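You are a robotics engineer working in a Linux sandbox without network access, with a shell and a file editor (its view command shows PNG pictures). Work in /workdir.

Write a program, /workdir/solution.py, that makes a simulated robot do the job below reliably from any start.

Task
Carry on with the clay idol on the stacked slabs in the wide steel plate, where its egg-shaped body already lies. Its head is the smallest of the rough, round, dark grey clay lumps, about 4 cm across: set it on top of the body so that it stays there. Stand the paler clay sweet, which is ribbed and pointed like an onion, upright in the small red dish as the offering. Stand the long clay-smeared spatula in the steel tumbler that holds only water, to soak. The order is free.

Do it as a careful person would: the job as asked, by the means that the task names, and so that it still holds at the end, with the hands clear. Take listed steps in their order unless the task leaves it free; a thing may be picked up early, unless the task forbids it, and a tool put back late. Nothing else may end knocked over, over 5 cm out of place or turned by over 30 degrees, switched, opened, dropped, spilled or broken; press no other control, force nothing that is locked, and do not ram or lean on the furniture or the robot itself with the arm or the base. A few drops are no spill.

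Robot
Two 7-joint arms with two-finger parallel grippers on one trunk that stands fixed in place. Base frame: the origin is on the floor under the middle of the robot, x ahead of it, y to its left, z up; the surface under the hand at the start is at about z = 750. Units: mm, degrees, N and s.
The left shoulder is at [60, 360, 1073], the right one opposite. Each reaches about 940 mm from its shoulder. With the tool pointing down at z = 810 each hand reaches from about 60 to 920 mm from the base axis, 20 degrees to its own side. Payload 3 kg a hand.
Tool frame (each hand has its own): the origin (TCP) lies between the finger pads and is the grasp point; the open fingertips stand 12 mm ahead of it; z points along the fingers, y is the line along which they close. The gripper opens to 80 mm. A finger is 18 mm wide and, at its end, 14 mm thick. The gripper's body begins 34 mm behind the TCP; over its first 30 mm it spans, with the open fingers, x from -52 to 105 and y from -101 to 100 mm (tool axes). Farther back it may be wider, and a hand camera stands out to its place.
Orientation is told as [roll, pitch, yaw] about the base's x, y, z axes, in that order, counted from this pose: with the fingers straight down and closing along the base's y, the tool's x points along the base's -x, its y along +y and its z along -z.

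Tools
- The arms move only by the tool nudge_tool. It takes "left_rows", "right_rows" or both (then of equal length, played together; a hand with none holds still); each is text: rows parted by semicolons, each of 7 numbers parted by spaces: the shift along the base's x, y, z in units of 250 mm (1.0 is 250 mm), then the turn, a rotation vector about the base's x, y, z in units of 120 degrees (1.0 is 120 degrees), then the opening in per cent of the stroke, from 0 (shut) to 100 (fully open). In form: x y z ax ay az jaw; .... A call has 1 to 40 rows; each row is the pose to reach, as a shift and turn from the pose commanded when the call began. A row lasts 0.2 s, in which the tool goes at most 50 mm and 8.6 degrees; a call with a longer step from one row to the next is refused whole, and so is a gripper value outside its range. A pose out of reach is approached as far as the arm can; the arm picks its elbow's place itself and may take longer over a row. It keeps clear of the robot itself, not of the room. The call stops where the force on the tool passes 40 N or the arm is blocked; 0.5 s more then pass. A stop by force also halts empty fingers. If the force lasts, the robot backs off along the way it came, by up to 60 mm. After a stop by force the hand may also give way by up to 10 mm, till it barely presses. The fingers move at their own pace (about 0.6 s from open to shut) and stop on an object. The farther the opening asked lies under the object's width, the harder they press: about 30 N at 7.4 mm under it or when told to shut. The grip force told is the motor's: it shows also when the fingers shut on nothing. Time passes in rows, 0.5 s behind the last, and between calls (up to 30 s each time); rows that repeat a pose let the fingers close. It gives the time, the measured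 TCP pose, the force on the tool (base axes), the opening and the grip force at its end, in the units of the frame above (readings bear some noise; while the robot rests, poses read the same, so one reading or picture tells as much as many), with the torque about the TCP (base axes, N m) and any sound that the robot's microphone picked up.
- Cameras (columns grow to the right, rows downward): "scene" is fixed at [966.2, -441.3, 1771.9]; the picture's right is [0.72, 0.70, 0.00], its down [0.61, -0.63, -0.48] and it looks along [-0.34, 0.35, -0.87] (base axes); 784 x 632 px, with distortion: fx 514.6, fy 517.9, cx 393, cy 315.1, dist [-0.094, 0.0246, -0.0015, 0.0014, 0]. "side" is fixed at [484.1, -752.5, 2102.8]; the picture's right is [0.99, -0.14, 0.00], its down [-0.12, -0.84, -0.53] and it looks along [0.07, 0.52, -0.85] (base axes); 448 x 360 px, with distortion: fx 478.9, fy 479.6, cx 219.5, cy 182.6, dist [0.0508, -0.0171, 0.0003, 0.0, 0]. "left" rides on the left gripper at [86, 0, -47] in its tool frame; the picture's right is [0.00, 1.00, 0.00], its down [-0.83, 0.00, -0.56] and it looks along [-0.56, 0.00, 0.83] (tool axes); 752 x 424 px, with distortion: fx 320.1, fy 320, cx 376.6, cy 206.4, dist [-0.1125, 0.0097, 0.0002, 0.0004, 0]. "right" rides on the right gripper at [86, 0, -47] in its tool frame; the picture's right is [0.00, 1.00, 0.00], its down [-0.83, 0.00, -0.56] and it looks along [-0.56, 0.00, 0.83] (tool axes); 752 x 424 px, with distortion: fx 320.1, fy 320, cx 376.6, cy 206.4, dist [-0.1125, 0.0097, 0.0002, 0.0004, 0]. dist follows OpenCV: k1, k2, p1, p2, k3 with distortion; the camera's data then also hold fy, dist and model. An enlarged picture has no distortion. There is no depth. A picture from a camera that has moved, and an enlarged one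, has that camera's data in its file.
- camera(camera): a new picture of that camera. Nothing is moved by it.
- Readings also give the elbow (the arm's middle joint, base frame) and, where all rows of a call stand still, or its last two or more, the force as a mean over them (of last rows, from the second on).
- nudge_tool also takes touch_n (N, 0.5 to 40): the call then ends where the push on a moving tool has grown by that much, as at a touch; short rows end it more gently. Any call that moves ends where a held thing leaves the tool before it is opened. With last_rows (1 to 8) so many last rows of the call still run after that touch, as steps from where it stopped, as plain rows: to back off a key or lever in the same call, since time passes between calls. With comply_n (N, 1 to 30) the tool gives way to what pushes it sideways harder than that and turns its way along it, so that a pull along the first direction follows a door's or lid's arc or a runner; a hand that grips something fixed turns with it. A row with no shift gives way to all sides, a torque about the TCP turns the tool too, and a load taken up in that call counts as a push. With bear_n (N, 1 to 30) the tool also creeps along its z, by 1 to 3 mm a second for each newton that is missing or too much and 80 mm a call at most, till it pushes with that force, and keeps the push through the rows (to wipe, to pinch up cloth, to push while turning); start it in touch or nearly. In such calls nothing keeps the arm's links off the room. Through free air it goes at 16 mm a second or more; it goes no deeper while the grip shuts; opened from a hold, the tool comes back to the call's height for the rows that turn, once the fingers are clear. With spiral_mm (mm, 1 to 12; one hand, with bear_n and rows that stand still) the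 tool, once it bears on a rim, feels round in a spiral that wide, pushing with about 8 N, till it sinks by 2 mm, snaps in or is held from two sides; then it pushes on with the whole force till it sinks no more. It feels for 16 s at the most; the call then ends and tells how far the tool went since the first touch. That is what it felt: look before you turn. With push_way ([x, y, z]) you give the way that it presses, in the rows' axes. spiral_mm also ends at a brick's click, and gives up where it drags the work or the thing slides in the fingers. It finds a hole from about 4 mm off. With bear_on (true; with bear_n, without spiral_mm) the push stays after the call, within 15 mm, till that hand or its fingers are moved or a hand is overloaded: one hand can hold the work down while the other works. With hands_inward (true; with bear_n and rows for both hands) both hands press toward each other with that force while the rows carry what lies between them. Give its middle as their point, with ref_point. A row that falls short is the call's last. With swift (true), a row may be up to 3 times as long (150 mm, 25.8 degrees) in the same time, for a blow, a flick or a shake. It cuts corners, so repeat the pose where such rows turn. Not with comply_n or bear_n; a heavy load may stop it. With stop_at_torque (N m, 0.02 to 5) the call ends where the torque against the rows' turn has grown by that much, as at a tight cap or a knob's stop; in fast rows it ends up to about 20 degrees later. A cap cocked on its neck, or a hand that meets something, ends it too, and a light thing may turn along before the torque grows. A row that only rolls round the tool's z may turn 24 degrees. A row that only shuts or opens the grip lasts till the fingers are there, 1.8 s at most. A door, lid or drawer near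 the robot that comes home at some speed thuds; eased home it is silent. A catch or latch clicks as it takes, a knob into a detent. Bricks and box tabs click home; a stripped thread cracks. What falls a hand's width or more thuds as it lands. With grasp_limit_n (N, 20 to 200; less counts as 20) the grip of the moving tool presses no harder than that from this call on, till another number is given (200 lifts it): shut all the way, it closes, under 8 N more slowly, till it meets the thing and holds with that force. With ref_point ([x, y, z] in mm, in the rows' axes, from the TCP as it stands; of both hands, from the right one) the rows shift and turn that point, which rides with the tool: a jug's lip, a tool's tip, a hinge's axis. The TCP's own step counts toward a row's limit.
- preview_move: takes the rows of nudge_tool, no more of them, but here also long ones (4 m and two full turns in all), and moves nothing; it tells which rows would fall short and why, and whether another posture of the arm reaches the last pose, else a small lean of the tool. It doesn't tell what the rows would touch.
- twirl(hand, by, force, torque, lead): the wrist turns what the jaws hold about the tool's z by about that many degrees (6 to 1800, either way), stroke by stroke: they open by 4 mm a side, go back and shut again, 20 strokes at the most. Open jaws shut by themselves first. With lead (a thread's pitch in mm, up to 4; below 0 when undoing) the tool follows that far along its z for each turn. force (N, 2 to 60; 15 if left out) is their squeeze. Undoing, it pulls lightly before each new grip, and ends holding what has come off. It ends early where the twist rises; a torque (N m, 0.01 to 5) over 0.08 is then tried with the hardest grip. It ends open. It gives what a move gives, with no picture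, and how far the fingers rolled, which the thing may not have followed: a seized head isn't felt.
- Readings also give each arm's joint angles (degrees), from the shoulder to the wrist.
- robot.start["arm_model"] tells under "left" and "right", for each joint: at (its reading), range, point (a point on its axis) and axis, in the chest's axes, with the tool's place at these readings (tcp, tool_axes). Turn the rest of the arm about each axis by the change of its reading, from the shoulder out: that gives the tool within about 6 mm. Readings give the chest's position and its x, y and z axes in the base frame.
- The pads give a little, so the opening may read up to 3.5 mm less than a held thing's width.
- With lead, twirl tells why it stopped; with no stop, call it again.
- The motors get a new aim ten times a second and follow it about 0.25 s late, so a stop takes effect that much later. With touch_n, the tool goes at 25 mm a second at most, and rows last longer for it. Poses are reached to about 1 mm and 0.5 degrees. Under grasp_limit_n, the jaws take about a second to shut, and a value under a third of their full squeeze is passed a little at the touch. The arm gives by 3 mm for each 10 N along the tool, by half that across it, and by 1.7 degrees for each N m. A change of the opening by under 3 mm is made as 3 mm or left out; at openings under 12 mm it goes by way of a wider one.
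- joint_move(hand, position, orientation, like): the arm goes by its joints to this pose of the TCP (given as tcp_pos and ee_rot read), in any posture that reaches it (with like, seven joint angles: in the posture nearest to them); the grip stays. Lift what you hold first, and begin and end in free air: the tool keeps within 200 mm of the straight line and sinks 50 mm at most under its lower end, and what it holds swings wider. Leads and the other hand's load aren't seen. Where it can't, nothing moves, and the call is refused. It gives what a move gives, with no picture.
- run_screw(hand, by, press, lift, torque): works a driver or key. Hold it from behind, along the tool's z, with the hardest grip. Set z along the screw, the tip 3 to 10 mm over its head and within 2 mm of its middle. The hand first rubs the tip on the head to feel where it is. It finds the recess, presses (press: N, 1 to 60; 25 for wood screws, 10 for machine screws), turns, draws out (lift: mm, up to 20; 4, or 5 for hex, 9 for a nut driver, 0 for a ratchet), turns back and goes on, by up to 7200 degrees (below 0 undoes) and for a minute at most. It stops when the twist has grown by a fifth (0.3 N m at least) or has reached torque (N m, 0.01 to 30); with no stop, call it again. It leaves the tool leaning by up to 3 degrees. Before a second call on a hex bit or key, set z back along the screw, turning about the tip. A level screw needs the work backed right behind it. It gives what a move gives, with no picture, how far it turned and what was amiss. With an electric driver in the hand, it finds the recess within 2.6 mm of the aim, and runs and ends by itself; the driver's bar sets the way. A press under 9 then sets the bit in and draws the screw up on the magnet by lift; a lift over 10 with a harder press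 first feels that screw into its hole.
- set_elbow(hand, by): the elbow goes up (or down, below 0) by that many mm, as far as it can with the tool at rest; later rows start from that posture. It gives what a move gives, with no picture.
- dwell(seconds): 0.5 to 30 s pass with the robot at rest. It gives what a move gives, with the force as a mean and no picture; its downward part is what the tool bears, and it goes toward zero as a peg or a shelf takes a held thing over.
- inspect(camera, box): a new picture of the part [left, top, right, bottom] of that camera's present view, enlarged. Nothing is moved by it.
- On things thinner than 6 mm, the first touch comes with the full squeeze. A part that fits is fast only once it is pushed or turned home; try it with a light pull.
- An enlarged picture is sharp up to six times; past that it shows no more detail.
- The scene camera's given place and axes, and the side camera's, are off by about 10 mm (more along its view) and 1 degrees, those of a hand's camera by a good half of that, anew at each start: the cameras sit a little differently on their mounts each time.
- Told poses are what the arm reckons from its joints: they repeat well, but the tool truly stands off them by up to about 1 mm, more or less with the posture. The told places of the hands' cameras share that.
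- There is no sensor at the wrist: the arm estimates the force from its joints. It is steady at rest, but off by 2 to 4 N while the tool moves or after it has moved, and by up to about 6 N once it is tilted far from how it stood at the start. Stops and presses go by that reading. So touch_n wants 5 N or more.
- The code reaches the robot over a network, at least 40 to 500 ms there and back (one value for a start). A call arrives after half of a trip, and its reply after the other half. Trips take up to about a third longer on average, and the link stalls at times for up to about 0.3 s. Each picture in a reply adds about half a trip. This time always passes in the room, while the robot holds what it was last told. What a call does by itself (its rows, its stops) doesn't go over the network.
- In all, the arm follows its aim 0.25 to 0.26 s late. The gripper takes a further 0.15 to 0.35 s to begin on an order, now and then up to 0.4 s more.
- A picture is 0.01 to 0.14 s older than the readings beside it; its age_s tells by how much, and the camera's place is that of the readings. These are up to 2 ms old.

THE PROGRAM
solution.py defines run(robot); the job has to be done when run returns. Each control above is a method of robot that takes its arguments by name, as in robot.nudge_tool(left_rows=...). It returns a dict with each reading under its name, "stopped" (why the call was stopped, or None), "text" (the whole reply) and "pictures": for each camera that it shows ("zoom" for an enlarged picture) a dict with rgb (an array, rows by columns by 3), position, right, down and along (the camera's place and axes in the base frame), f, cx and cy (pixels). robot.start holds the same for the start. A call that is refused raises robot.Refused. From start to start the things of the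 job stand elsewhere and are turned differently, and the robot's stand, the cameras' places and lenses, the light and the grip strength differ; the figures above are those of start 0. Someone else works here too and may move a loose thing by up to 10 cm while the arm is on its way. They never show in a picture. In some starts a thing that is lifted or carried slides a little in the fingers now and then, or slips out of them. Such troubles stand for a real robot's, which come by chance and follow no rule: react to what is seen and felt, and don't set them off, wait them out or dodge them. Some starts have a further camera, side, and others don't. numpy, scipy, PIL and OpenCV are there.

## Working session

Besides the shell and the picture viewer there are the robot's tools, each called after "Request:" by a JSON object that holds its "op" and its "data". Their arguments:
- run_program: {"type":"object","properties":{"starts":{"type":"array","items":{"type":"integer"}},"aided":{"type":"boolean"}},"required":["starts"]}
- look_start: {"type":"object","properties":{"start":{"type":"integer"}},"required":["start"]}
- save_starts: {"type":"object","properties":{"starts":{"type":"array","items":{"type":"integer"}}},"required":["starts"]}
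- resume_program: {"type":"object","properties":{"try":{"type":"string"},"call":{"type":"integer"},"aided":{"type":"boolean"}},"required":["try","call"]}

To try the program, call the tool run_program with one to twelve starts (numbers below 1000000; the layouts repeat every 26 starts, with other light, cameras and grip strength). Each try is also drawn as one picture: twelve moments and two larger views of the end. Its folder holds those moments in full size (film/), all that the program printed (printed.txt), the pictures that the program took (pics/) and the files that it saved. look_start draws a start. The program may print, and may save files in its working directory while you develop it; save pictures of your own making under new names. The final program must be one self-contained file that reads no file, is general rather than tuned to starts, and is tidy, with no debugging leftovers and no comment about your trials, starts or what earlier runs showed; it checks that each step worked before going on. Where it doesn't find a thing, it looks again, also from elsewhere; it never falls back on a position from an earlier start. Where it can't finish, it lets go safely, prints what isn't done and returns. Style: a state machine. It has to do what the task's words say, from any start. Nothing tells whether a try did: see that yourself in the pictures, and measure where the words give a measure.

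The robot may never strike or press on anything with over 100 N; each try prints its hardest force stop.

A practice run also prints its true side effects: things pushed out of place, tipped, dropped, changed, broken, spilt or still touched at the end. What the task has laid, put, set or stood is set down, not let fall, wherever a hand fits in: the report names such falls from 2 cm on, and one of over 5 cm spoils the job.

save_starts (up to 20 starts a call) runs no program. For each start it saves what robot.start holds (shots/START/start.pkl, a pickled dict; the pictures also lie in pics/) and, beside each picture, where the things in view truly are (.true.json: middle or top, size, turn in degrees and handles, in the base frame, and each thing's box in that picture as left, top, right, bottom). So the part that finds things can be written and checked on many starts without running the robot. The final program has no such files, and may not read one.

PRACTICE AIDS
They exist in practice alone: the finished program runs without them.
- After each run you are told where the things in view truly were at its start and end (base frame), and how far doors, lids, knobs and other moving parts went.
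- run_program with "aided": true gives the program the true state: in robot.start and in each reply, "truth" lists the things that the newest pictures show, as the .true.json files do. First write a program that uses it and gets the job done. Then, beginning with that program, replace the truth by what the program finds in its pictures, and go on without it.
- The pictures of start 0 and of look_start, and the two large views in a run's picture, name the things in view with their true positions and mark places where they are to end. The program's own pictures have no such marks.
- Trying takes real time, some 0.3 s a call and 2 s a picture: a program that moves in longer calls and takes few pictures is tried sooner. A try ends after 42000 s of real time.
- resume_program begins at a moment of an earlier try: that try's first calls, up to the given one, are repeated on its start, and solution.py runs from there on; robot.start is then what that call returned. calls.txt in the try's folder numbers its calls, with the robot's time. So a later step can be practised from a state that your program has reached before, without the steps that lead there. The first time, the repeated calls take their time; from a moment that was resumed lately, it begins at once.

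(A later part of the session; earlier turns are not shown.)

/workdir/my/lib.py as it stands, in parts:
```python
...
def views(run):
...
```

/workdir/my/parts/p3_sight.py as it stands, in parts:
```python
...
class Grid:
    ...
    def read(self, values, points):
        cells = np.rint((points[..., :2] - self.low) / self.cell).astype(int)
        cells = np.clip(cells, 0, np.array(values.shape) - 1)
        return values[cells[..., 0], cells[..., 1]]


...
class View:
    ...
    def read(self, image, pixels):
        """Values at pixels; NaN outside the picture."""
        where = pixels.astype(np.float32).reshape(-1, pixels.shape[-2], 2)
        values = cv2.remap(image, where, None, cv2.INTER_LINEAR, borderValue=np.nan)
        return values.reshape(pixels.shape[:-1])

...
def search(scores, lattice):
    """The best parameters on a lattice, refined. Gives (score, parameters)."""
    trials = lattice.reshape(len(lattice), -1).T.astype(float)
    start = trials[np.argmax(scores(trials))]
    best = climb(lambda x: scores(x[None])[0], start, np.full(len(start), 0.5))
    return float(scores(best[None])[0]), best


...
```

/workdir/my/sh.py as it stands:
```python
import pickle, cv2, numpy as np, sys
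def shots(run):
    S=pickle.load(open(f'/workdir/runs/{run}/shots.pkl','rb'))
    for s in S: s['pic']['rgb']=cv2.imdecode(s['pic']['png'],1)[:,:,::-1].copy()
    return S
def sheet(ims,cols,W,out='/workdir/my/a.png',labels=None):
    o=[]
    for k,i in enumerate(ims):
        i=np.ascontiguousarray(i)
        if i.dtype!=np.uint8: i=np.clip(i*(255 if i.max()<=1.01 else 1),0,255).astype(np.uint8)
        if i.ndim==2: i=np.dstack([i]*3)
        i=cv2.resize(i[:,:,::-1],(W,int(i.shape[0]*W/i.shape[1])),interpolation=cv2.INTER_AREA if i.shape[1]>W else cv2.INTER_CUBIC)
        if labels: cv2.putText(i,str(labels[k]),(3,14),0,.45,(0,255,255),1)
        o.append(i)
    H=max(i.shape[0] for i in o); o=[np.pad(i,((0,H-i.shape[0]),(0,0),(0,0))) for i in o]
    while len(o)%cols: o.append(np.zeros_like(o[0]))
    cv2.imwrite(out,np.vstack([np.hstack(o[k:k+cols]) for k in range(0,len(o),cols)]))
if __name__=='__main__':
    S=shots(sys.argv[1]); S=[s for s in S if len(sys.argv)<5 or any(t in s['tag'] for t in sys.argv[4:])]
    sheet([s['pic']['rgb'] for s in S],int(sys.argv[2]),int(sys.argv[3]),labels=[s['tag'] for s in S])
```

Request:
{"op": "run_program", "data": {"starts": [2,3,4,6,7,8,16,21], "aided": true}}

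```text
start 2: the program ran to its end; ended at 492 s after 266 calls; force stops 0; side effects: none; picture: runs/014_start2/film.png
truly, at the start (base frame, mm): small stock lump middle [445.0, -70.0, 766.0]; clay ball middle [730.0, 6.0, 797.0]; dry clay modak middle [406.0, 103.0, 772.0], turned -106.0 degrees; red diya top [400.0, -456.0, 756.0], turned 69.0 degrees; clay spatula middle [340.0, 412.0, 765.0], turned -128.0 degrees; rinsing tumbler middle [375.0, -152.0, 799.0], turned 34.0 degrees; newspaper sheet middle [675.0, -345.0, 750.0], its own corners [[532.0, -192.0, 750.0], [548.0, -512.0, 751.0], [818.0, -498.0, 750.0], [801.0, -178.0, 751.0]], 100% lying open; yellow flower bunch middle [809.0, 421.0, 1105.0], turned -90.0 degrees; small clay slab middle [730.0, 6.0, 774.0]; string lights plug middle [350.0, 535.0, 1110.0], turned 0.0 degrees; large clay slab middle [732.0, 24.0, 761.0]; wide steel plate middle [721.0, 25.0, 759.0], turned -90.0 degrees; small steel bowl middle [668.0, 298.0, 768.0], turned -90.0 degrees
truly, at the end (base frame, mm): small stock lump middle [730.0, 5.0, 832.0]; clay ball middle [730.0, 6.0, 796.0]; dry clay modak middle [398.0, -455.0, 778.0], turned 179.0 degrees; red diya top [400.0, -456.0, 756.0], turned 69.0 degrees; clay spatula middle [365.0, -127.0, 846.0], turned -62.0 degrees; rinsing tumbler middle [375.0, -152.0, 799.0], turned 34.0 degrees; string lights lead middle [428.0, 535.0, 1170.0]; string lights plug middle [350.0, 535.0, 1110.0], turned 0.0 degrees; yellow flower bunch middle [809.0, 421.0, 1105.0], turned -90.0 degrees
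truly, parts that move: wheel head turns from 0 (shut) to 360 (open) degrees: 0 at the start, 0 to 0 on the way, 0 at the end; socket switch turns from -8 (shut) to 8 (open) degrees: 8 at the start, 8 to 8 on the way, 8 at the end
setback in grasp: stopped in row 2 (left hand): the held thing left the tool; the commanded pose is now the me
setback in grasp: stopped in row 1 (left hand): the held thing left the tool; the commanded pose is now the me

start 3: the program ran to its end; ended at 266 s after 163 calls; force stops 0; side effects: none; picture: runs/014_start3/film.png
truly, at the start (base frame, mm): small stock lump middle [445.0, 30.0, 766.0]; clay ball middle [730.0, 106.0, 797.0]; dry clay modak middle [491.0, 106.0, 772.0], turned -68.0 degrees; red diya top [406.0, -360.0, 756.0], turned 28.0 degrees; clay spatula middle [411.0, 398.0, 765.0], turned 147.0 degrees; rinsing tumbler middle [419.0, -204.0, 799.0], turned -22.0 degrees; newspaper sheet middle [675.0, -245.0, 750.0], its own corners [[532.0, -92.0, 750.0], [548.0, -412.0, 751.0], [818.0, -398.0, 750.0], [801.0, -78.0, 751.0]], 100% lying open; red lamp dish middle [406.0, -360.0, 762.0], turned 28.0 degrees; string lights lead middle [428.0, 635.0, 1170.0]; yellow flower bunch middle [809.0, 521.0, 1105.0], turned -90.0 degrees; small steel bowl middle [668.0, 398.0, 768.0], turned -90.0 degrees; small clay slab middle [730.0, 106.0, 774.0]; large clay slab middle [732.0, 124.0, 761.0]; wide steel plate middle [721.0, 125.0, 759.0], turned -90.0 degrees
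truly, at the end (base frame, mm): small stock lump middle [733.0, 104.0, 832.0]; clay ball middle [730.0, 106.0, 796.0]; dry clay modak middle [405.0, -358.0, 778.0], turned -109.0 degrees; red diya top [406.0, -360.0, 756.0], turned 28.0 degrees; clay spatula middle [396.0, -217.0, 845.0], turned 29.0 degrees; rinsing tumbler middle [419.0, -204.0, 799.0], turned -22.0 degrees; string lights lead middle [428.0, 635.0, 1170.0]; socket switch middle [350.0, 633.0, 1022.0], turned to 8.0 degrees (shut -8.0, open 8.0); yellow flower bunch middle [809.0, 521.0, 1105.0], turned -90.0 degrees
truly, parts that move: left table drawer slides from 0 (shut) to 320 (open) mm: 0 at the start, 0 to 0 on the way, 0 at the end; wheel head turns from 0 (shut) to 360 (open) degrees: 0 at the start, 0 to 0 on the way, 0 at the end; socket switch turns from -8 (shut) to 8 (open) degrees: 8 at the start, 8 to 8 on the way, 8 at the end

start 4: the program ran to its end; ended at 288 s after 179 calls; force stops 0; side effects: none; picture: runs/014_start4/film.png
truly, at the start (base frame, mm): small stock lump middle [395.0, -70.0, 766.0]; clay ball middle [680.0, 6.0, 797.0]; dry clay modak middle [455.0, 96.0, 772.0], turned -16.0 degrees; red diya top [366.0, -562.0, 756.0], turned -160.0 degrees; clay spatula middle [279.0, 169.0, 765.0], turned 104.0 degrees; rinsing tumbler middle [407.0, -264.0, 799.0], turned -171.0 degrees; yellow flower bunch middle [759.0, 421.0, 1105.0], turned -90.0 degrees; small steel bowl middle [618.0, 298.0, 768.0], turned -90.0 degrees; string lights lead middle [378.0, 535.0, 1170.0]; small clay slab middle [680.0, 6.0, 774.0]; newspaper sheet middle [625.0, -345.0, 750.0], its own corners [[482.0, -192.0, 750.0], [498.0, -512.0, 751.0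], [768.0, -498.0, 750.0], [751.0, -178.0, 751.0]], 100% lying open; large clay slab middle [682.0, 24.0, 761.0]; wide steel plate middle [671.0, 25.0, 759.0], turned -90.0 degrees; tall vase middle [759.0, 438.0, 963.0], turned -90.0 degrees; string lights plug middle [300.0, 535.0, 1110.0], turned 0.0 degrees
truly, at the end (base frame, mm): small stock lump middle [680.0, 9.0, 832.0]; clay ball middle [680.0, 6.0, 796.0]; dry clay modak middle [363.0, -567.0, 778.0], turned -115.0 degrees; red diya top [366.0, -562.0, 756.0], turned -160.0 degrees; clay spatula middle [406.0, -291.0, 846.0], turned 91.0 degrees; rinsing tumbler middle [407.0, -264.0, 799.0], turned -171.0 degrees; string lights lead middle [378.0, 535.0, 1170.0]; string lights plug middle [300.0, 535.0, 1110.0], turned 0.0 degrees; yellow flower bunch middle [759.0, 421.0, 1105.0], turned -90.0 degrees; socket switch middle [300.0, 533.0, 1022.0], turned to 8.0 degrees (shut -8.0, open 8.0)
truly, parts that move: wheel head turns from 0 (shut) to 360 (open) degrees: 0 at the start, 0 to 0 on the way, 0 at the end; socket switch turns from -8 (shut) to 8 (open) degrees: 8 at the start, 8 to 8 on the way, 8 at the end; press lid turns from 0 (shut) to 105 (open) degrees: -0 at the start, -0 to -0 on the way, -0 at the end
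setback in deliver: stopped in row 8 (right hand): the held thing left the tool; the commanded pose is now the

start 6: the program ran to its end; ended at 330 s after 218 calls; force stops 0; side effects: none; picture: runs/014_start6/film.png
truly, at the start (base frame, mm): small stock lump middle [445.0, -70.0, 766.0]; clay ball middle [730.0, 6.0, 797.0]; dry clay modak middle [279.0, -15.0, 772.0], turned 34.0 degrees; red diya top [494.0, -397.0, 756.0], turned -90.0 degrees; clay spatula middle [447.0, 397.0, 765.0], turned 146.0 degrees; rinsing tumbler middle [299.0, -345.0, 799.0], turned 26.0 degrees; yellow flower bunch middle [809.0, 421.0, 1105.0], turned -90.0 degrees; small steel bowl middle [668.0, 298.0, 768.0], turned -90.0 degrees; tall vase middle [809.0, 438.0, 963.0], turned -90.0 degrees; small clay slab middle [730.0, 6.0, 774.0]; large clay slab middle [732.0, 24.0, 761.0]; wide steel plate middle [721.0, 25.0, 759.0], turned -90.0 degrees; red lamp dish middle [494.0, -397.0, 762.0], turned -90.0 degrees; string lights lead middle [428.0, 535.0, 1170.0]; clay scrap middle [868.0, 259.0, 757.0]; string lights plug middle [350.0, 535.0, 1110.0], turned 0.0 degrees
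truly, at the end (base frame, mm): small stock lump middle [728.0, 9.0, 832.0]; clay ball middle [730.0, 6.0, 796.0]; dry clay modak middle [493.0, -396.0, 778.0], turned -9.0 degrees; red diya top [494.0, -397.0, 756.0], turned -90.0 degrees; clay spatula middle [300.0, -371.0, 846.0], turned 89.0 degrees; rinsing tumbler middle [299.0, -345.0, 799.0], turned 26.0 degrees; string lights lead middle [428.0, 535.0, 1170.0]; string lights plug middle [350.0, 535.0, 1110.0], turned 0.0 degrees; socket switch middle [350.0, 533.0, 1022.0], turned to 8.0 degrees (shut -8.0, open 8.0); yellow flower bunch middle [809.0, 421.0, 1105.0], turned -90.0 degrees
truly, parts that move: left table drawer slides from 0 (shut) to 320 (open) mm: 0 at the start, 0 to 0 on the way, 0 at the end; socket switch turns from -8 (shut) to 8 (open) degrees: 8 at the start, 8 to 8 on the way, 8 at the end; wheel head turns from 0 (shut) to 360 (open) degrees: 0 at the start, 0 to 0 on the way, 0 at the end; press lid turns from 0 (shut) to 105 (open) degrees: -0 at the start, -0 to -0 on the way, -0 at the end; right table drawer slides from 0 (shut) to 320 (open) mm: 0 at the start, 0 to 0 on the way, 0 at the end
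setback in approach: the sweet is not where it was

start 7: the program ran to its end; ended at 373 s after 236 calls; force stops 0; side effects: none; picture: runs/014_start7/film.png
truly, at the start (base frame, mm): small stock lump middle [445.0, -70.0, 766.0]; clay ball middle [730.0, 6.0, 797.0]; dry clay modak middle [364.0, 281.0, 772.0], turned 30.0 degrees; red diya top [481.0, -225.0, 756.0], turned 51.0 degrees; clay spatula middle [467.0, 386.0, 765.0], turned 72.0 degrees; rinsing tumbler middle [295.0, -66.0, 799.0], turned -35.0 degrees; string lights lead middle [428.0, 535.0, 1170.0]; string lights plug middle [350.0, 535.0, 1110.0], turned 0.0 degrees; red lamp dish middle [481.0, -225.0, 762.0], turned 51.0 degrees; newspaper sheet middle [675.0, -345.0, 750.0], its own corners [[532.0, -192.0, 750.0], [548.0, -512.0, 751.0], [818.0, -498.0, 750.0], [801.0, -178.0, 751.0]], 100% lying open; yellow flower bunch middle [809.0, 421.0, 1105.0], turned -90.0 degrees; small steel bowl middle [668.0, 298.0, 768.0], turned -90.0 degrees; small clay slab middle [730.0, 6.0, 774.0]; tall vase middle [809.0, 438.0, 963.0], turned -90.0 degrees; large clay slab middle [732.0, 24.0, 761.0]; wide steel plate middle [721.0, 25.0, 759.0], turned -90.0 degrees
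truly, at the end (base frame, mm): small stock lump middle [730.0, 9.0, 832.0]; clay ball middle [730.0, 6.0, 796.0]; dry clay modak middle [479.0, -223.0, 778.0], turned -22.0 degrees; red diya top [481.0, -225.0, 756.0], turned 51.0 degrees; clay spatula middle [282.0, -43.0, 845.0], turned -58.0 degrees; rinsing tumbler middle [295.0, -66.0, 799.0], turned -35.0 degrees; string lights lead middle [428.0, 535.0, 1170.0]; string lights plug middle [350.0, 535.0, 1110.0], turned 0.0 degrees; socket switch middle [350.0, 533.0, 1022.0], turned to 8.0 degrees (shut -8.0, open 8.0); yellow flower bunch middle [809.0, 421.0, 1105.0], turned -90.0 degrees
truly, parts that move: wheel head turns from 0 (shut) to 360 (open) degrees: 0 at the start, 0 to 0 on the way, 0 at the end; socket switch turns from -8 (shut) to 8 (open) degrees: 8 at the start, 8 to 8 on the way, 8 at the end; press lid turns from 0 (shut) to 105 (open) degrees: -0 at the start, -0 to -0 on the way, -0 at the end
setback in verify: the spatula does not stand in the tumbler
not done: the spatula does not stand in the tumbler

start 8: the program ran to its end; ended at 344 s after 194 calls; force stops 0; side effects: none; picture: runs/014_start8/film.png
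truly, at the start (base frame, mm): small stock lump middle [395.0, -20.0, 766.0]; clay ball middle [680.0, 56.0, 797.0]; dry clay modak middle [392.0, 38.0, 772.0], turned -172.0 degrees; red diya top [428.0, -433.0, 756.0], turned 30.0 degrees; clay spatula middle [448.0, 488.0, 765.0], turned -110.0 degrees; rinsing tumbler middle [383.0, -99.0, 799.0], turned -81.0 degrees; yellow flower bunch middle [759.0, 471.0, 1105.0], turned -90.0 degrees; small steel bowl middle [618.0, 348.0, 768.0], turned -90.0 degrees; tall vase middle [759.0, 488.0, 963.0], turned -90.0 degrees; string lights lead middle [378.0, 585.0, 1170.0]; string lights plug middle [300.0, 585.0, 1110.0], turned 0.0 degrees; newspaper sheet middle [625.0, -295.0, 750.0], its own corners [[482.0, -142.0, 750.0], [499.0, -462.0, 751.0], [768.0, -448.0, 750.0], [751.0, -128.0, 751.0]], 100% lying open; small clay slab middle [680.0, 56.0, 774.0]; large clay slab middle [682.0, 74.0, 761.0]; wide steel plate middle [671.0, 76.0, 759.0], turned -90.0 degrees; clay scrap middle [818.0, 309.0, 757.0]
truly, at the end (base frame, mm): small stock lump middle [686.0, 63.0, 832.0]; clay ball middle [680.0, 56.0, 796.0]; dry clay modak middle [427.0, -434.0, 778.0], turned 128.0 degrees; red diya top [428.0, -433.0, 756.0], turned 30.0 degrees; clay spatula middle [407.0, -88.0, 846.0], turned -150.0 degrees; rinsing tumbler middle [383.0, -99.0, 799.0], turned -81.0 degrees; string lights lead middle [378.0, 585.0, 1170.0]; string lights plug middle [300.0, 585.0, 1110.0], turned 0.0 degrees; yellow flower bunch middle [759.0, 471.0, 1105.0], turned -90.0 degrees; socket switch middle [300.0, 583.0, 1022.0], turned to 8.0 degrees (shut -8.0, open 8.0)
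truly, parts that move: wheel head turns from 0 (shut) to 360 (open) degrees: 0 at the start, 0 to 0 on the way, 0 at the end; socket switch turns from -8 (shut) to 8 (open) degrees: 8 at the start, 8 to 8 on the way, 8 at the end; press lid turns from 0 (shut) to 105 (open) degrees: -0 at the start, -0 to -0 on the way, -0 at the end

start 16: the program ran to its end; ended at 355 s after 232 calls; force stops 0; side effects: none; picture: runs/014_start16/film.png
truly, at the start (base frame, mm): small stock lump middle [395.0, -20.0, 766.0]; clay ball middle [680.0, 56.0, 797.0]; dry clay modak middle [367.0, 206.0, 772.0], turned 121.0 degrees; red diya top [393.0, -407.0, 756.0], turned 48.0 degrees; clay spatula middle [300.0, 483.0, 765.0], turned -49.0 degrees; rinsing tumbler middle [273.0, -13.0, 799.0], turned 88.0 degrees; yellow flower bunch middle [759.0, 471.0, 1105.0], turned -90.0 degrees; string lights lead middle [378.0, 585.0, 1170.0]; string lights plug middle [300.0, 585.0, 1110.0], turned 0.0 degrees; tall vase middle [759.0, 488.0, 963.0], turned -90.0 degrees; socket switch middle [300.0, 583.0, 1022.0], turned to 8.0 degrees (shut -8.0, open 8.0); small steel bowl middle [618.0, 348.0, 768.0], turned -90.0 degrees; newspaper sheet middle [625.0, -295.0, 750.0], its own corners [[482.0, -142.0, 750.0], [498.0, -462.0, 751.0], [768.0, -448.0, 750.0], [751.0, -128.0, 751.0]], 100% lying open
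truly, at the end (base frame, mm): small stock lump middle [679.0, 59.0, 832.0]; clay ball middle [680.0, 56.0, 796.0]; dry clay modak middle [391.0, -406.0, 778.0], turned 1.0 degrees; red diya top [393.0, -407.0, 756.0], turned 48.0 degrees; clay spatula middle [262.0, 11.0, 846.0], turned -59.0 degrees; rinsing tumbler middle [273.0, -13.0, 799.0], turned 88.0 degrees; string lights lead middle [378.0, 585.0, 1170.0]; string lights plug middle [300.0, 585.0, 1110.0], turned 0.0 degrees; yellow flower bunch middle [759.0, 471.0, 1105.0], turned -90.0 degrees; socket switch middle [300.0, 583.0, 1022.0], turned to 8.0 degrees (shut -8.0, open 8.0)
truly, parts that move: socket switch turns from -8 (shut) to 8 (open) degrees: 8 at the start, 8 to 8 on the way, 8 at the end; left table drawer slides from 0 (shut) to 320 (open) mm: 0 at the start, 0 to 0 on the way, 0 at the end; wheel head turns from 0 (shut) to 360 (open) degrees: 0 at the start, 0 to 0 on the way, 0 at the end; press lid turns from 0 (shut) to 105 (open) degrees: -0 at the start, -0 to -0 on the way, -0 at the end
setback in deliver: the table is not in sight

start 21: the program ran to its end; ended at 395 s after 253 calls; force stops 0; side effects: none; picture: runs/014_start21/film.png
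truly, at the start (base frame, mm): small stock lump middle [445.0, -70.0, 766.0]; clay ball middle [730.0, 6.0, 797.0]; dry clay modak middle [307.0, 186.0, 772.0], turned 166.0 degrees; red diya top [391.0, -183.0, 756.0], turned -77.0 degrees; clay spatula middle [354.0, 365.0, 765.0], turned -155.0 degrees; rinsing tumbler middle [379.0, -68.0, 799.0], turned -69.0 degrees; string lights lead middle [428.0, 535.0, 1170.0]; yellow flower bunch middle [809.0, 421.0, 1105.0], turned -90.0 degrees; string lights plug middle [350.0, 535.0, 1110.0], turned 0.0 degrees; socket switch middle [350.0, 533.0, 1022.0], turned to 8.0 degrees (shut -8.0, open 8.0); tall vase middle [809.0, 438.0, 963.0], turned -90.0 degrees; small steel bowl middle [668.0, 298.0, 768.0], turned -90.0 degrees; red lamp dish middle [391.0, -183.0, 762.0], turned -77.0 degrees; newspaper sheet middle [675.0, -345.0, 750.0], its own corners [[532.0, -192.0, 750.0], [549.0, -512.0, 751.0], [818.0, -498.0, 750.0], [801.0, -178.0, 751.0]], 100% lying open
truly, at the end (base frame, mm): small stock lump middle [729.0, 11.0, 832.0]; clay ball middle [730.0, 6.0, 796.0]; dry clay modak middle [390.0, -179.0, 778.0], turned 68.0 degrees; red diya top [391.0, -183.0, 756.0], turned -77.0 degrees; clay spatula middle [354.0, -76.0, 846.0], turned 18.0 degrees; rinsing tumbler middle [379.0, -68.0, 799.0], turned -69.0 degrees; string lights lead middle [428.0, 535.0, 1170.0]; string lights plug middle [350.0, 535.0, 1110.0], turned 0.0 degrees; socket switch middle [350.0, 533.0, 1022.0], turned to 8.0 degrees (shut -8.0, open 8.0); yellow flower bunch middle [809.0, 421.0, 1105.0], turned -90.0 degrees
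truly, parts that move: socket switch turns from -8 (shut) to 8 (open) degrees: 8 at the start, 8 to 8 on the way, 8 at the end; wheel head turns from 0 (shut) to 360 (open) degrees: 0 at the start, 0 to 0 on the way, 0 at the end; left table drawer slides from 0 (shut) to 320 (open) mm: 0 at the start, 0 to 0 on the way, 0 at the end
setback in grasp: stopped in row 3 (left hand): the held thing left the tool; the commanded pose is now the me
setback in approach: the way to the spatula is not free
```

```bash
cd /workdir; cat > my/rep.py <<'E'
import sys,glob,re
for d in sorted(glob.glob(f'/workdir/runs/{sys.argv[1]}_start*'),key=lambda s:int(s.split('start')[1])):
    L=open(d+'/log.txt').read().split('\n'); o=[]; held=None
    for l in L:
        s=l.strip()
        if s.startswith('STATE approach'): m=re.findall(r"'(\w+)'",s); o.append('| %s:%s%s'%(m[0][:2],m[1][0],'' if m[2]=='deliver' else '*'+m[2][0]))
        elif s.startswith('setback'): o.append('!'+re.sub(r'stopped.*?hand\): ','',s[11:])[:42]+'!')
        elif s.startswith('rim_shine'): o.append('rim'+s[10:])
        elif s.startswith('find_slide'): o.append('sl'+re.sub(r'array|\s','',s[11:]))
        elif s.startswith('find_again'): o.append('ag'+s[12:16])
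        elif s.startswith('find_mount'): o.append('m'+re.search(r'0\.\d+',s).group())
        elif s.startswith(('not done','Traceback')): o.append(s[:25])
    print(d.split('start')[1],' '.join(o))
E
python my/rep.py 014; awk '/STATE grasp \(.head/{f=1} /STATE choose/{f=0} f' runs/014_start8/log.txt | cut -c1-150 | grep -v "pic " | tail -32; grep -n -B12 -A8 "^setback" runs/014_start4/log.txt | cut -c1-150
```

```text
2 m0.44 m0.39 | sw:r | he:r ag0.69 | sp:l*r !grasp: the held thing left the tool; the c! | sp:l*r !grasp: the held thing left the tool; the c! | sp:r*r | sp:r sl(0.83,([-8.2,0.,6.2])) rim0.38
3 m0.45 m0.4 | sw:r | he:l ag0.72 | sp:l sl(0.83,([3.9,-0.,-16.3])) rim0.41
4 m0.46 m0.39 | sw:r !deliver: the held thing left the tool; the! | he:r ag0.75 | sp:r sl(0.85,([1.4,-0.,-7.8])) rim0.4
6 m0.47 m0.42 | sw:r !approach: the sweet is not where it was! | sw:r | he:r ag0.76 | sp:l sl(0.9,([0.4,0.,-0.1])) rim0.37
7 m0.44 m0.43 | sw:l | he:r ag0.74 | sp:l sl(0.9,([-0.9,0.,1.])) rim0.38 !verify: the spatula does not stand in the ! not done: the spatula doe
8 m0.43 m0.37 | sw:r | he:l ag0.54 | sp:l*r | sp:l sl(0.84,([-0.3,0.,0.3])) rim0.37
16 m0.46 m0.39 | sw:r | he:l ag0.7, | sp:l*r | sp:l !deliver: the table is not in sight! sl(0.89,([-0.3,-0.,0.5])) rim0.39
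21 m0.46 m0.39 | sw:l | he:r ag0.83 | sp:l !grasp: the held thing left the tool; the c! | sp:l !approach: the way to the spatula is not fr! | sp:l*r | sp:r sl(0.87,([2.4,-0.,-6.4])) rim0.32
STATE grasp ('head', 'left', 'deliver') cpu 22
141.4 nudge left [394.7, -21.4, 768.8] [0.2, -18.0, -150.1] F [-0.2, 0.5, 0.7] w 45.0 0.1 {'grasp_limit_n': 20}  
142.9 nudge left [394.6, -21.3, 768.8] [0.2, -18.0, -150.1] F [-0.1, 0.7, 0.6] w 41.2 6.1 {'grasp_limit_n': 20}  
144.2 nudge left [394.6, -21.3, 768.8] [0.2, -18.0, -150.1] F [-0.1, 0.7, 0.7] w 41.2 5.9   
145.6 nudge left [395.1, -20.6, 780.0] [0.2, -18.0, -150.1] F [0.1, 0.1, 0.0] w 41.0 5.7   
      INHAND head [1.2 0.8 1.7] 
147.1 nudge left [403.2, -16.5, 809.0] [0.2, -18.0, -150.1] F [-0.6, -0.7, 0.6] w 41.0 5.9   
148.9 nudge left [403.3, -16.3, 879.3] [0.2, -18.0, -150.0] F [-0.5, 0.9, -0.1] w 41.0 6.1   
STATE deliver ('head', 'left', 'deliver') cpu 22
152.1 joint left [539.7, 22.6, 924.8] [-1.6, -12.0, -88.5] F [-0.4, 0.1, -1.4] w 41.0 5.8   [  9  17  25 123   6  36 -61]
154.4 joint left [676.2, 61.9, 909.8] [0.0, -18.1, -30.1] F [-1.2, -0.3, -0.7] w 41.0 5.9   [ 24  28   2 111   1  23  -6]
157.4 nudge left [676.0, 62.2, 865.3] [0.0, -17.9, -30.1] F [-0.8, 0.9, -0.4] w 41.0 5.5 {'touch_n': 8.0}  
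    find_again (0.54, array([ 2.9, -2. ,  0. ]), 'err', array([3.9, 0.7]))
160.8 nudge left [684.2, 57.0, 843.9] [0.0, -18.0, -30.1] F [-2.1, 0.1, -0.6] w 41.0 5.1 {'touch_n': 8.0}  
163.4 nudge left [684.2, 57.0, 832.8] [0.0, -18.0, -30.0] F [-1.8, 0.1, 0.1] w 41.0 4.7 {'touch_n': 5} STOP stopped in row 8 (left hand): the force on
165.2 nudge left [684.3, 56.8, 831.0] [0.0, -18.0, -30.0] F [-1.9, -0.2, 3.6] w 41.0 4.2   
      INHAND head [ 0.2  2.3 -1.1] SLID
166.5 nudge left [684.0, 56.8, 831.4] [0.0, -17.9, -30.0] F [-2.2, 0.2, 1.3] w 41.0 4.5   
167.9 nudge left [684.0, 56.8, 831.3] [0.0, -17.9, -30.0] F [-2.1, 0.1, 0.6] w 47.0 0.1   
169.3 nudge left [684.0, 56.8, 831.3] [0.0, -17.9, -30.0] F [-1.9, 0.2, 0.8] w 56.0 0.1   
   NOTE head [684.  57. 816.] err (array([-2.1, -6.3]), 0, None)
171.3 nudge left [672.9, 63.3, 889.6] [0.0, -17.9, -30.0] F [-1.4, -0.4, -0.6] w 56.0 0.0   
STATE verify ('head', 'left', 'deliver') cpu 24
178.3 joint left [681.4, 40.5, 938.4] [-0.1, 27.9, -120.2] F [0.1, -0.3, -0.7] w 56.0 0.0   [ 33  36   1  88 -32  62 -70]
181.1 nudge left [625.5, 39.7, 938.3] [0.0, 27.8, -120.0] F [0.1, -0.5, -0.6] w 56.0 0.0   
183.9 nudge left [625.8, -15.8, 938.7] [0.0, 27.8, -120.0] F [-0.3, -0.1, 0.1] w 56.0 0.0   
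186.7 nudge left [681.5, -15.7, 938.3] [0.0, 27.8, -120.0] F [0.1, -0.3, 0.6] w 56.0 0.0   
    find_summit (array([  5.8,   6.9, 850. ]), np.float64(644.0), -174)
71-58.8 nudge right [454.7, 94.4, 786.2] [0.1, 0.1, 45.1] F [-0.4, -0.1, -0.3] w 34.8 21.4   
72-      INHAND sweet [-1.3  0.9  1.2] 
73-60.1 nudge right [455.0, 94.6, 816.2] [0.1, 0.1, 45.1] F [0.4, -0.2, -1.6] w 34.8 21.6   
74-61.8 nudge right [455.0, 94.3, 883.3] [0.1, 0.2, 45.1] F [0.2, -0.3, -1.5] w 34.8 21.7   
75-STATE deliver ('sweet', 'right', 'deliver') cpu 13
76-65.3 joint right [439.0, -94.7, 922.9] [0.1, 0.2, 30.5] F [0.7, 0.3, -1.1] w 34.8 21.1   [ 35   0   0 144   0  37   4]
77-68.0 joint right [365.0, -562.5, 888.5] [0.2, 0.0, -45.3] F [-0.8, 0.3, -1.6] w 33.0 21.6   [-33 -10  -1 162   0  27  11]
78-      INHAND sweet [-1.1 -2.5  5.5] SLID
79-   pic 15 right right set_down
80-   NOTE dish [ 364. -560.  750.] err (array([-2.1,  1.5]), 0, None)
81-70.5 nudge right [364.4, -560.4, 849.5] [0.2, 0.1, -45.2] F [-0.3, -1.5, -0.4] w 23.0 0.1 {'touch_n': 8.0} STOP stopped in row 8 (right hand): the 
82-      INHAND sweet [-2.4 -7.3 70.5] SLID
83:setback in deliver: stopped in row 8 (right hand): the held thing left the tool; the commanded pose is now the measured one
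84-STATE recover ('sweet', 'right', 'deliver') cpu 14
85-72.6 nudge right [364.2, -561.9, 849.6] [0.2, 0.1, -45.2] F [0.3, -1.2, -0.9] w 55.9 0.1   
86-73.9 nudge right [364.2, -561.1, 879.2] [0.2, 0.1, -45.2] F [-0.2, -1.4, -1.0] w 55.9 0.0   
87-STATE calibrate  cpu 14
88-STATE survey  cpu 14
89-79.8 joint right [428.1, -200.3, 1101.4] [0.1, 25.0, -0.1] F [-0.7, 0.0, -2.5] w 55.9 0.2   [ 19 -12   0 125   8  91  18]
90-   pic 16 right right survey
91-81.6 joint left [453.9, 202.3, 1232.3] [-1.9, 5.0, -0.5] F [-0.9, -0.4, -1.1] w 80.0 0.1   [ 12 -22   7 117   6  89  17]
```

```bash
cd /workdir; for n in 2 3 4 6 7 8 16 21; do echo "$n $(grep 'find_summit\|find_again\|INHAND head' runs/014_start$n/log.txt | sed -E 's/array|np.float64|find_|INHAND|SLID|[(),]//g; s/ +/ /g' | tr '\n' ';')"; done; python - <<'E'
import sys; sys.path.insert(0,'my')
from lib import *
V=views('014_start8'); ims=[v.rgb for v in V if v.zoom and 'set_down' in v.tag]
V=views('014_start21'); ims+=[v.rgb for v in V if v.zoom and 'set_down' in v.tag]
V=views('014_start7'); ims+=[v.rgb for v in V if 'is_done' in v.tag and 'look_down' in v.tag][1:3]
sheet(ims,2,700)
E
```

```text
2  summit [ 2.6 1.4 815.5] 2342.25 158; summit [ 0.9 2.3 815.5] 2462.0 163; head [1.1 0.9 2.4] ; again 0.69 [-0.9 -2.1 0. ] 'err' [-0. 0.2]; summit [ 1.7 1.1 850. ] 715.0 48; summit [1.300e+00 4.000e-01 8.515e+02] 689.0 -137;
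3  summit [ 8.000e-01 -1.200e+00 8.155e+02] 2522.25 161; summit [2.20e+00 4.00e-01 8.17e+02] 2330.0 158; head [-1. -1.1 2.1] ; again 0.72 [-0.3 -0.1 0. ] 'err' [1.9 0.2]; head [-0.9 -0.9 -1.3] ; summit [ 4.7 -2.7 850. ] 798.0 50; summit [ 5.2 -2.4 848.5] 777.0 45;
4  summit [1.800e+00 3.000e-01 8.155e+02] 2472.75 158; summit [ 1.3 1.7 815.5] 2380.0 162; head [-0.2 -1. 2.1] ; again 0.75 [ 0.4 -2.2 0. ] 'err' [ 1.7 -0.5]; head [ 0.8 0.2 -1.2] ; head [ 1.4 1.9 -4.3] ; summit [ 2.2 5.7 850. ] 710.0 -136; summit [ 2.1 5.4 850. ] 718.0 46;
6  summit [9.00e-01 7.00e-01 8.17e+02] 2592.0 161; summit [ 1.2 0.9 815.5] 2305.0 163; head [ 1.3 -0.9 1.9] ; again 0.76 [ 0.3 -1.3 0. ] 'err' [ 1.5 -0.3]; head [4.5 1.8 0.2] ; summit [2.0e-01 5.5e+00 8.5e+02] 621.0 84; summit [5.0e-01 6.1e+00 8.5e+02] 719.0 50;
7  summit [5.000e-01 1.200e+00 8.155e+02] 2526.75 163; summit [2.000e-01 3.000e+00 8.155e+02] 2364.0 162; head [ 0.7 -1.1 1.8] ; again 0.74 [ 0.7 -1.7 0. ] 'err' [0.9 1.3]; head [ 0.5 -0.4 -2.4] ; summit [ 2.2 6.4 850. ] 776.0 -137;
8  summit [ -1.4 1.7 815.5] 2520.0 159; summit [ 0.9 2.7 815.5] 2265.0 158; head [1.2 0.8 1.7] ; again 0.54 [ 2.9 -2. 0. ] 'err' [3.9 0.7]; head [ 0.2 2.3 -1.1] ; summit [ 5.8 6.9 850. ] 644.0 -174; summit [ 6.5 9. 850. ] 515.0 -166;
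16  summit [ 1.1 2.4 815.5] 2495.25 162; summit [ 1.8 3.9 817. ] 2263.0 160; head [-0.1 1.4 2. ] ; again 0.7 [-1.1 -2.1 0. ] 'err' [0.7 1.8]; head [-1.3 -0.8 0.2] ; summit [-8.0e-01 6.3e+00 8.5e+02] 717.0 47; summit [ 1.1 7.3 850. ] 616.0 64;
21  summit [ 2.00e-01 -2.00e-01 8.17e+02] 2468.25 162; summit [-1.20e+00 -2.00e-01 8.17e+02] 2381.0 166; head [-1.1 -0.9 2.3] ; again 0.83 [-0.8 -0.1 0. ] 'err' [-2.1 -0.3]; head [ 0.6 -2.6 1.7] ; summit [ -4.2 6. 848.5] 714.0 -157; summit [ -4.2 5.8 848.5] 744.0 -164;
```

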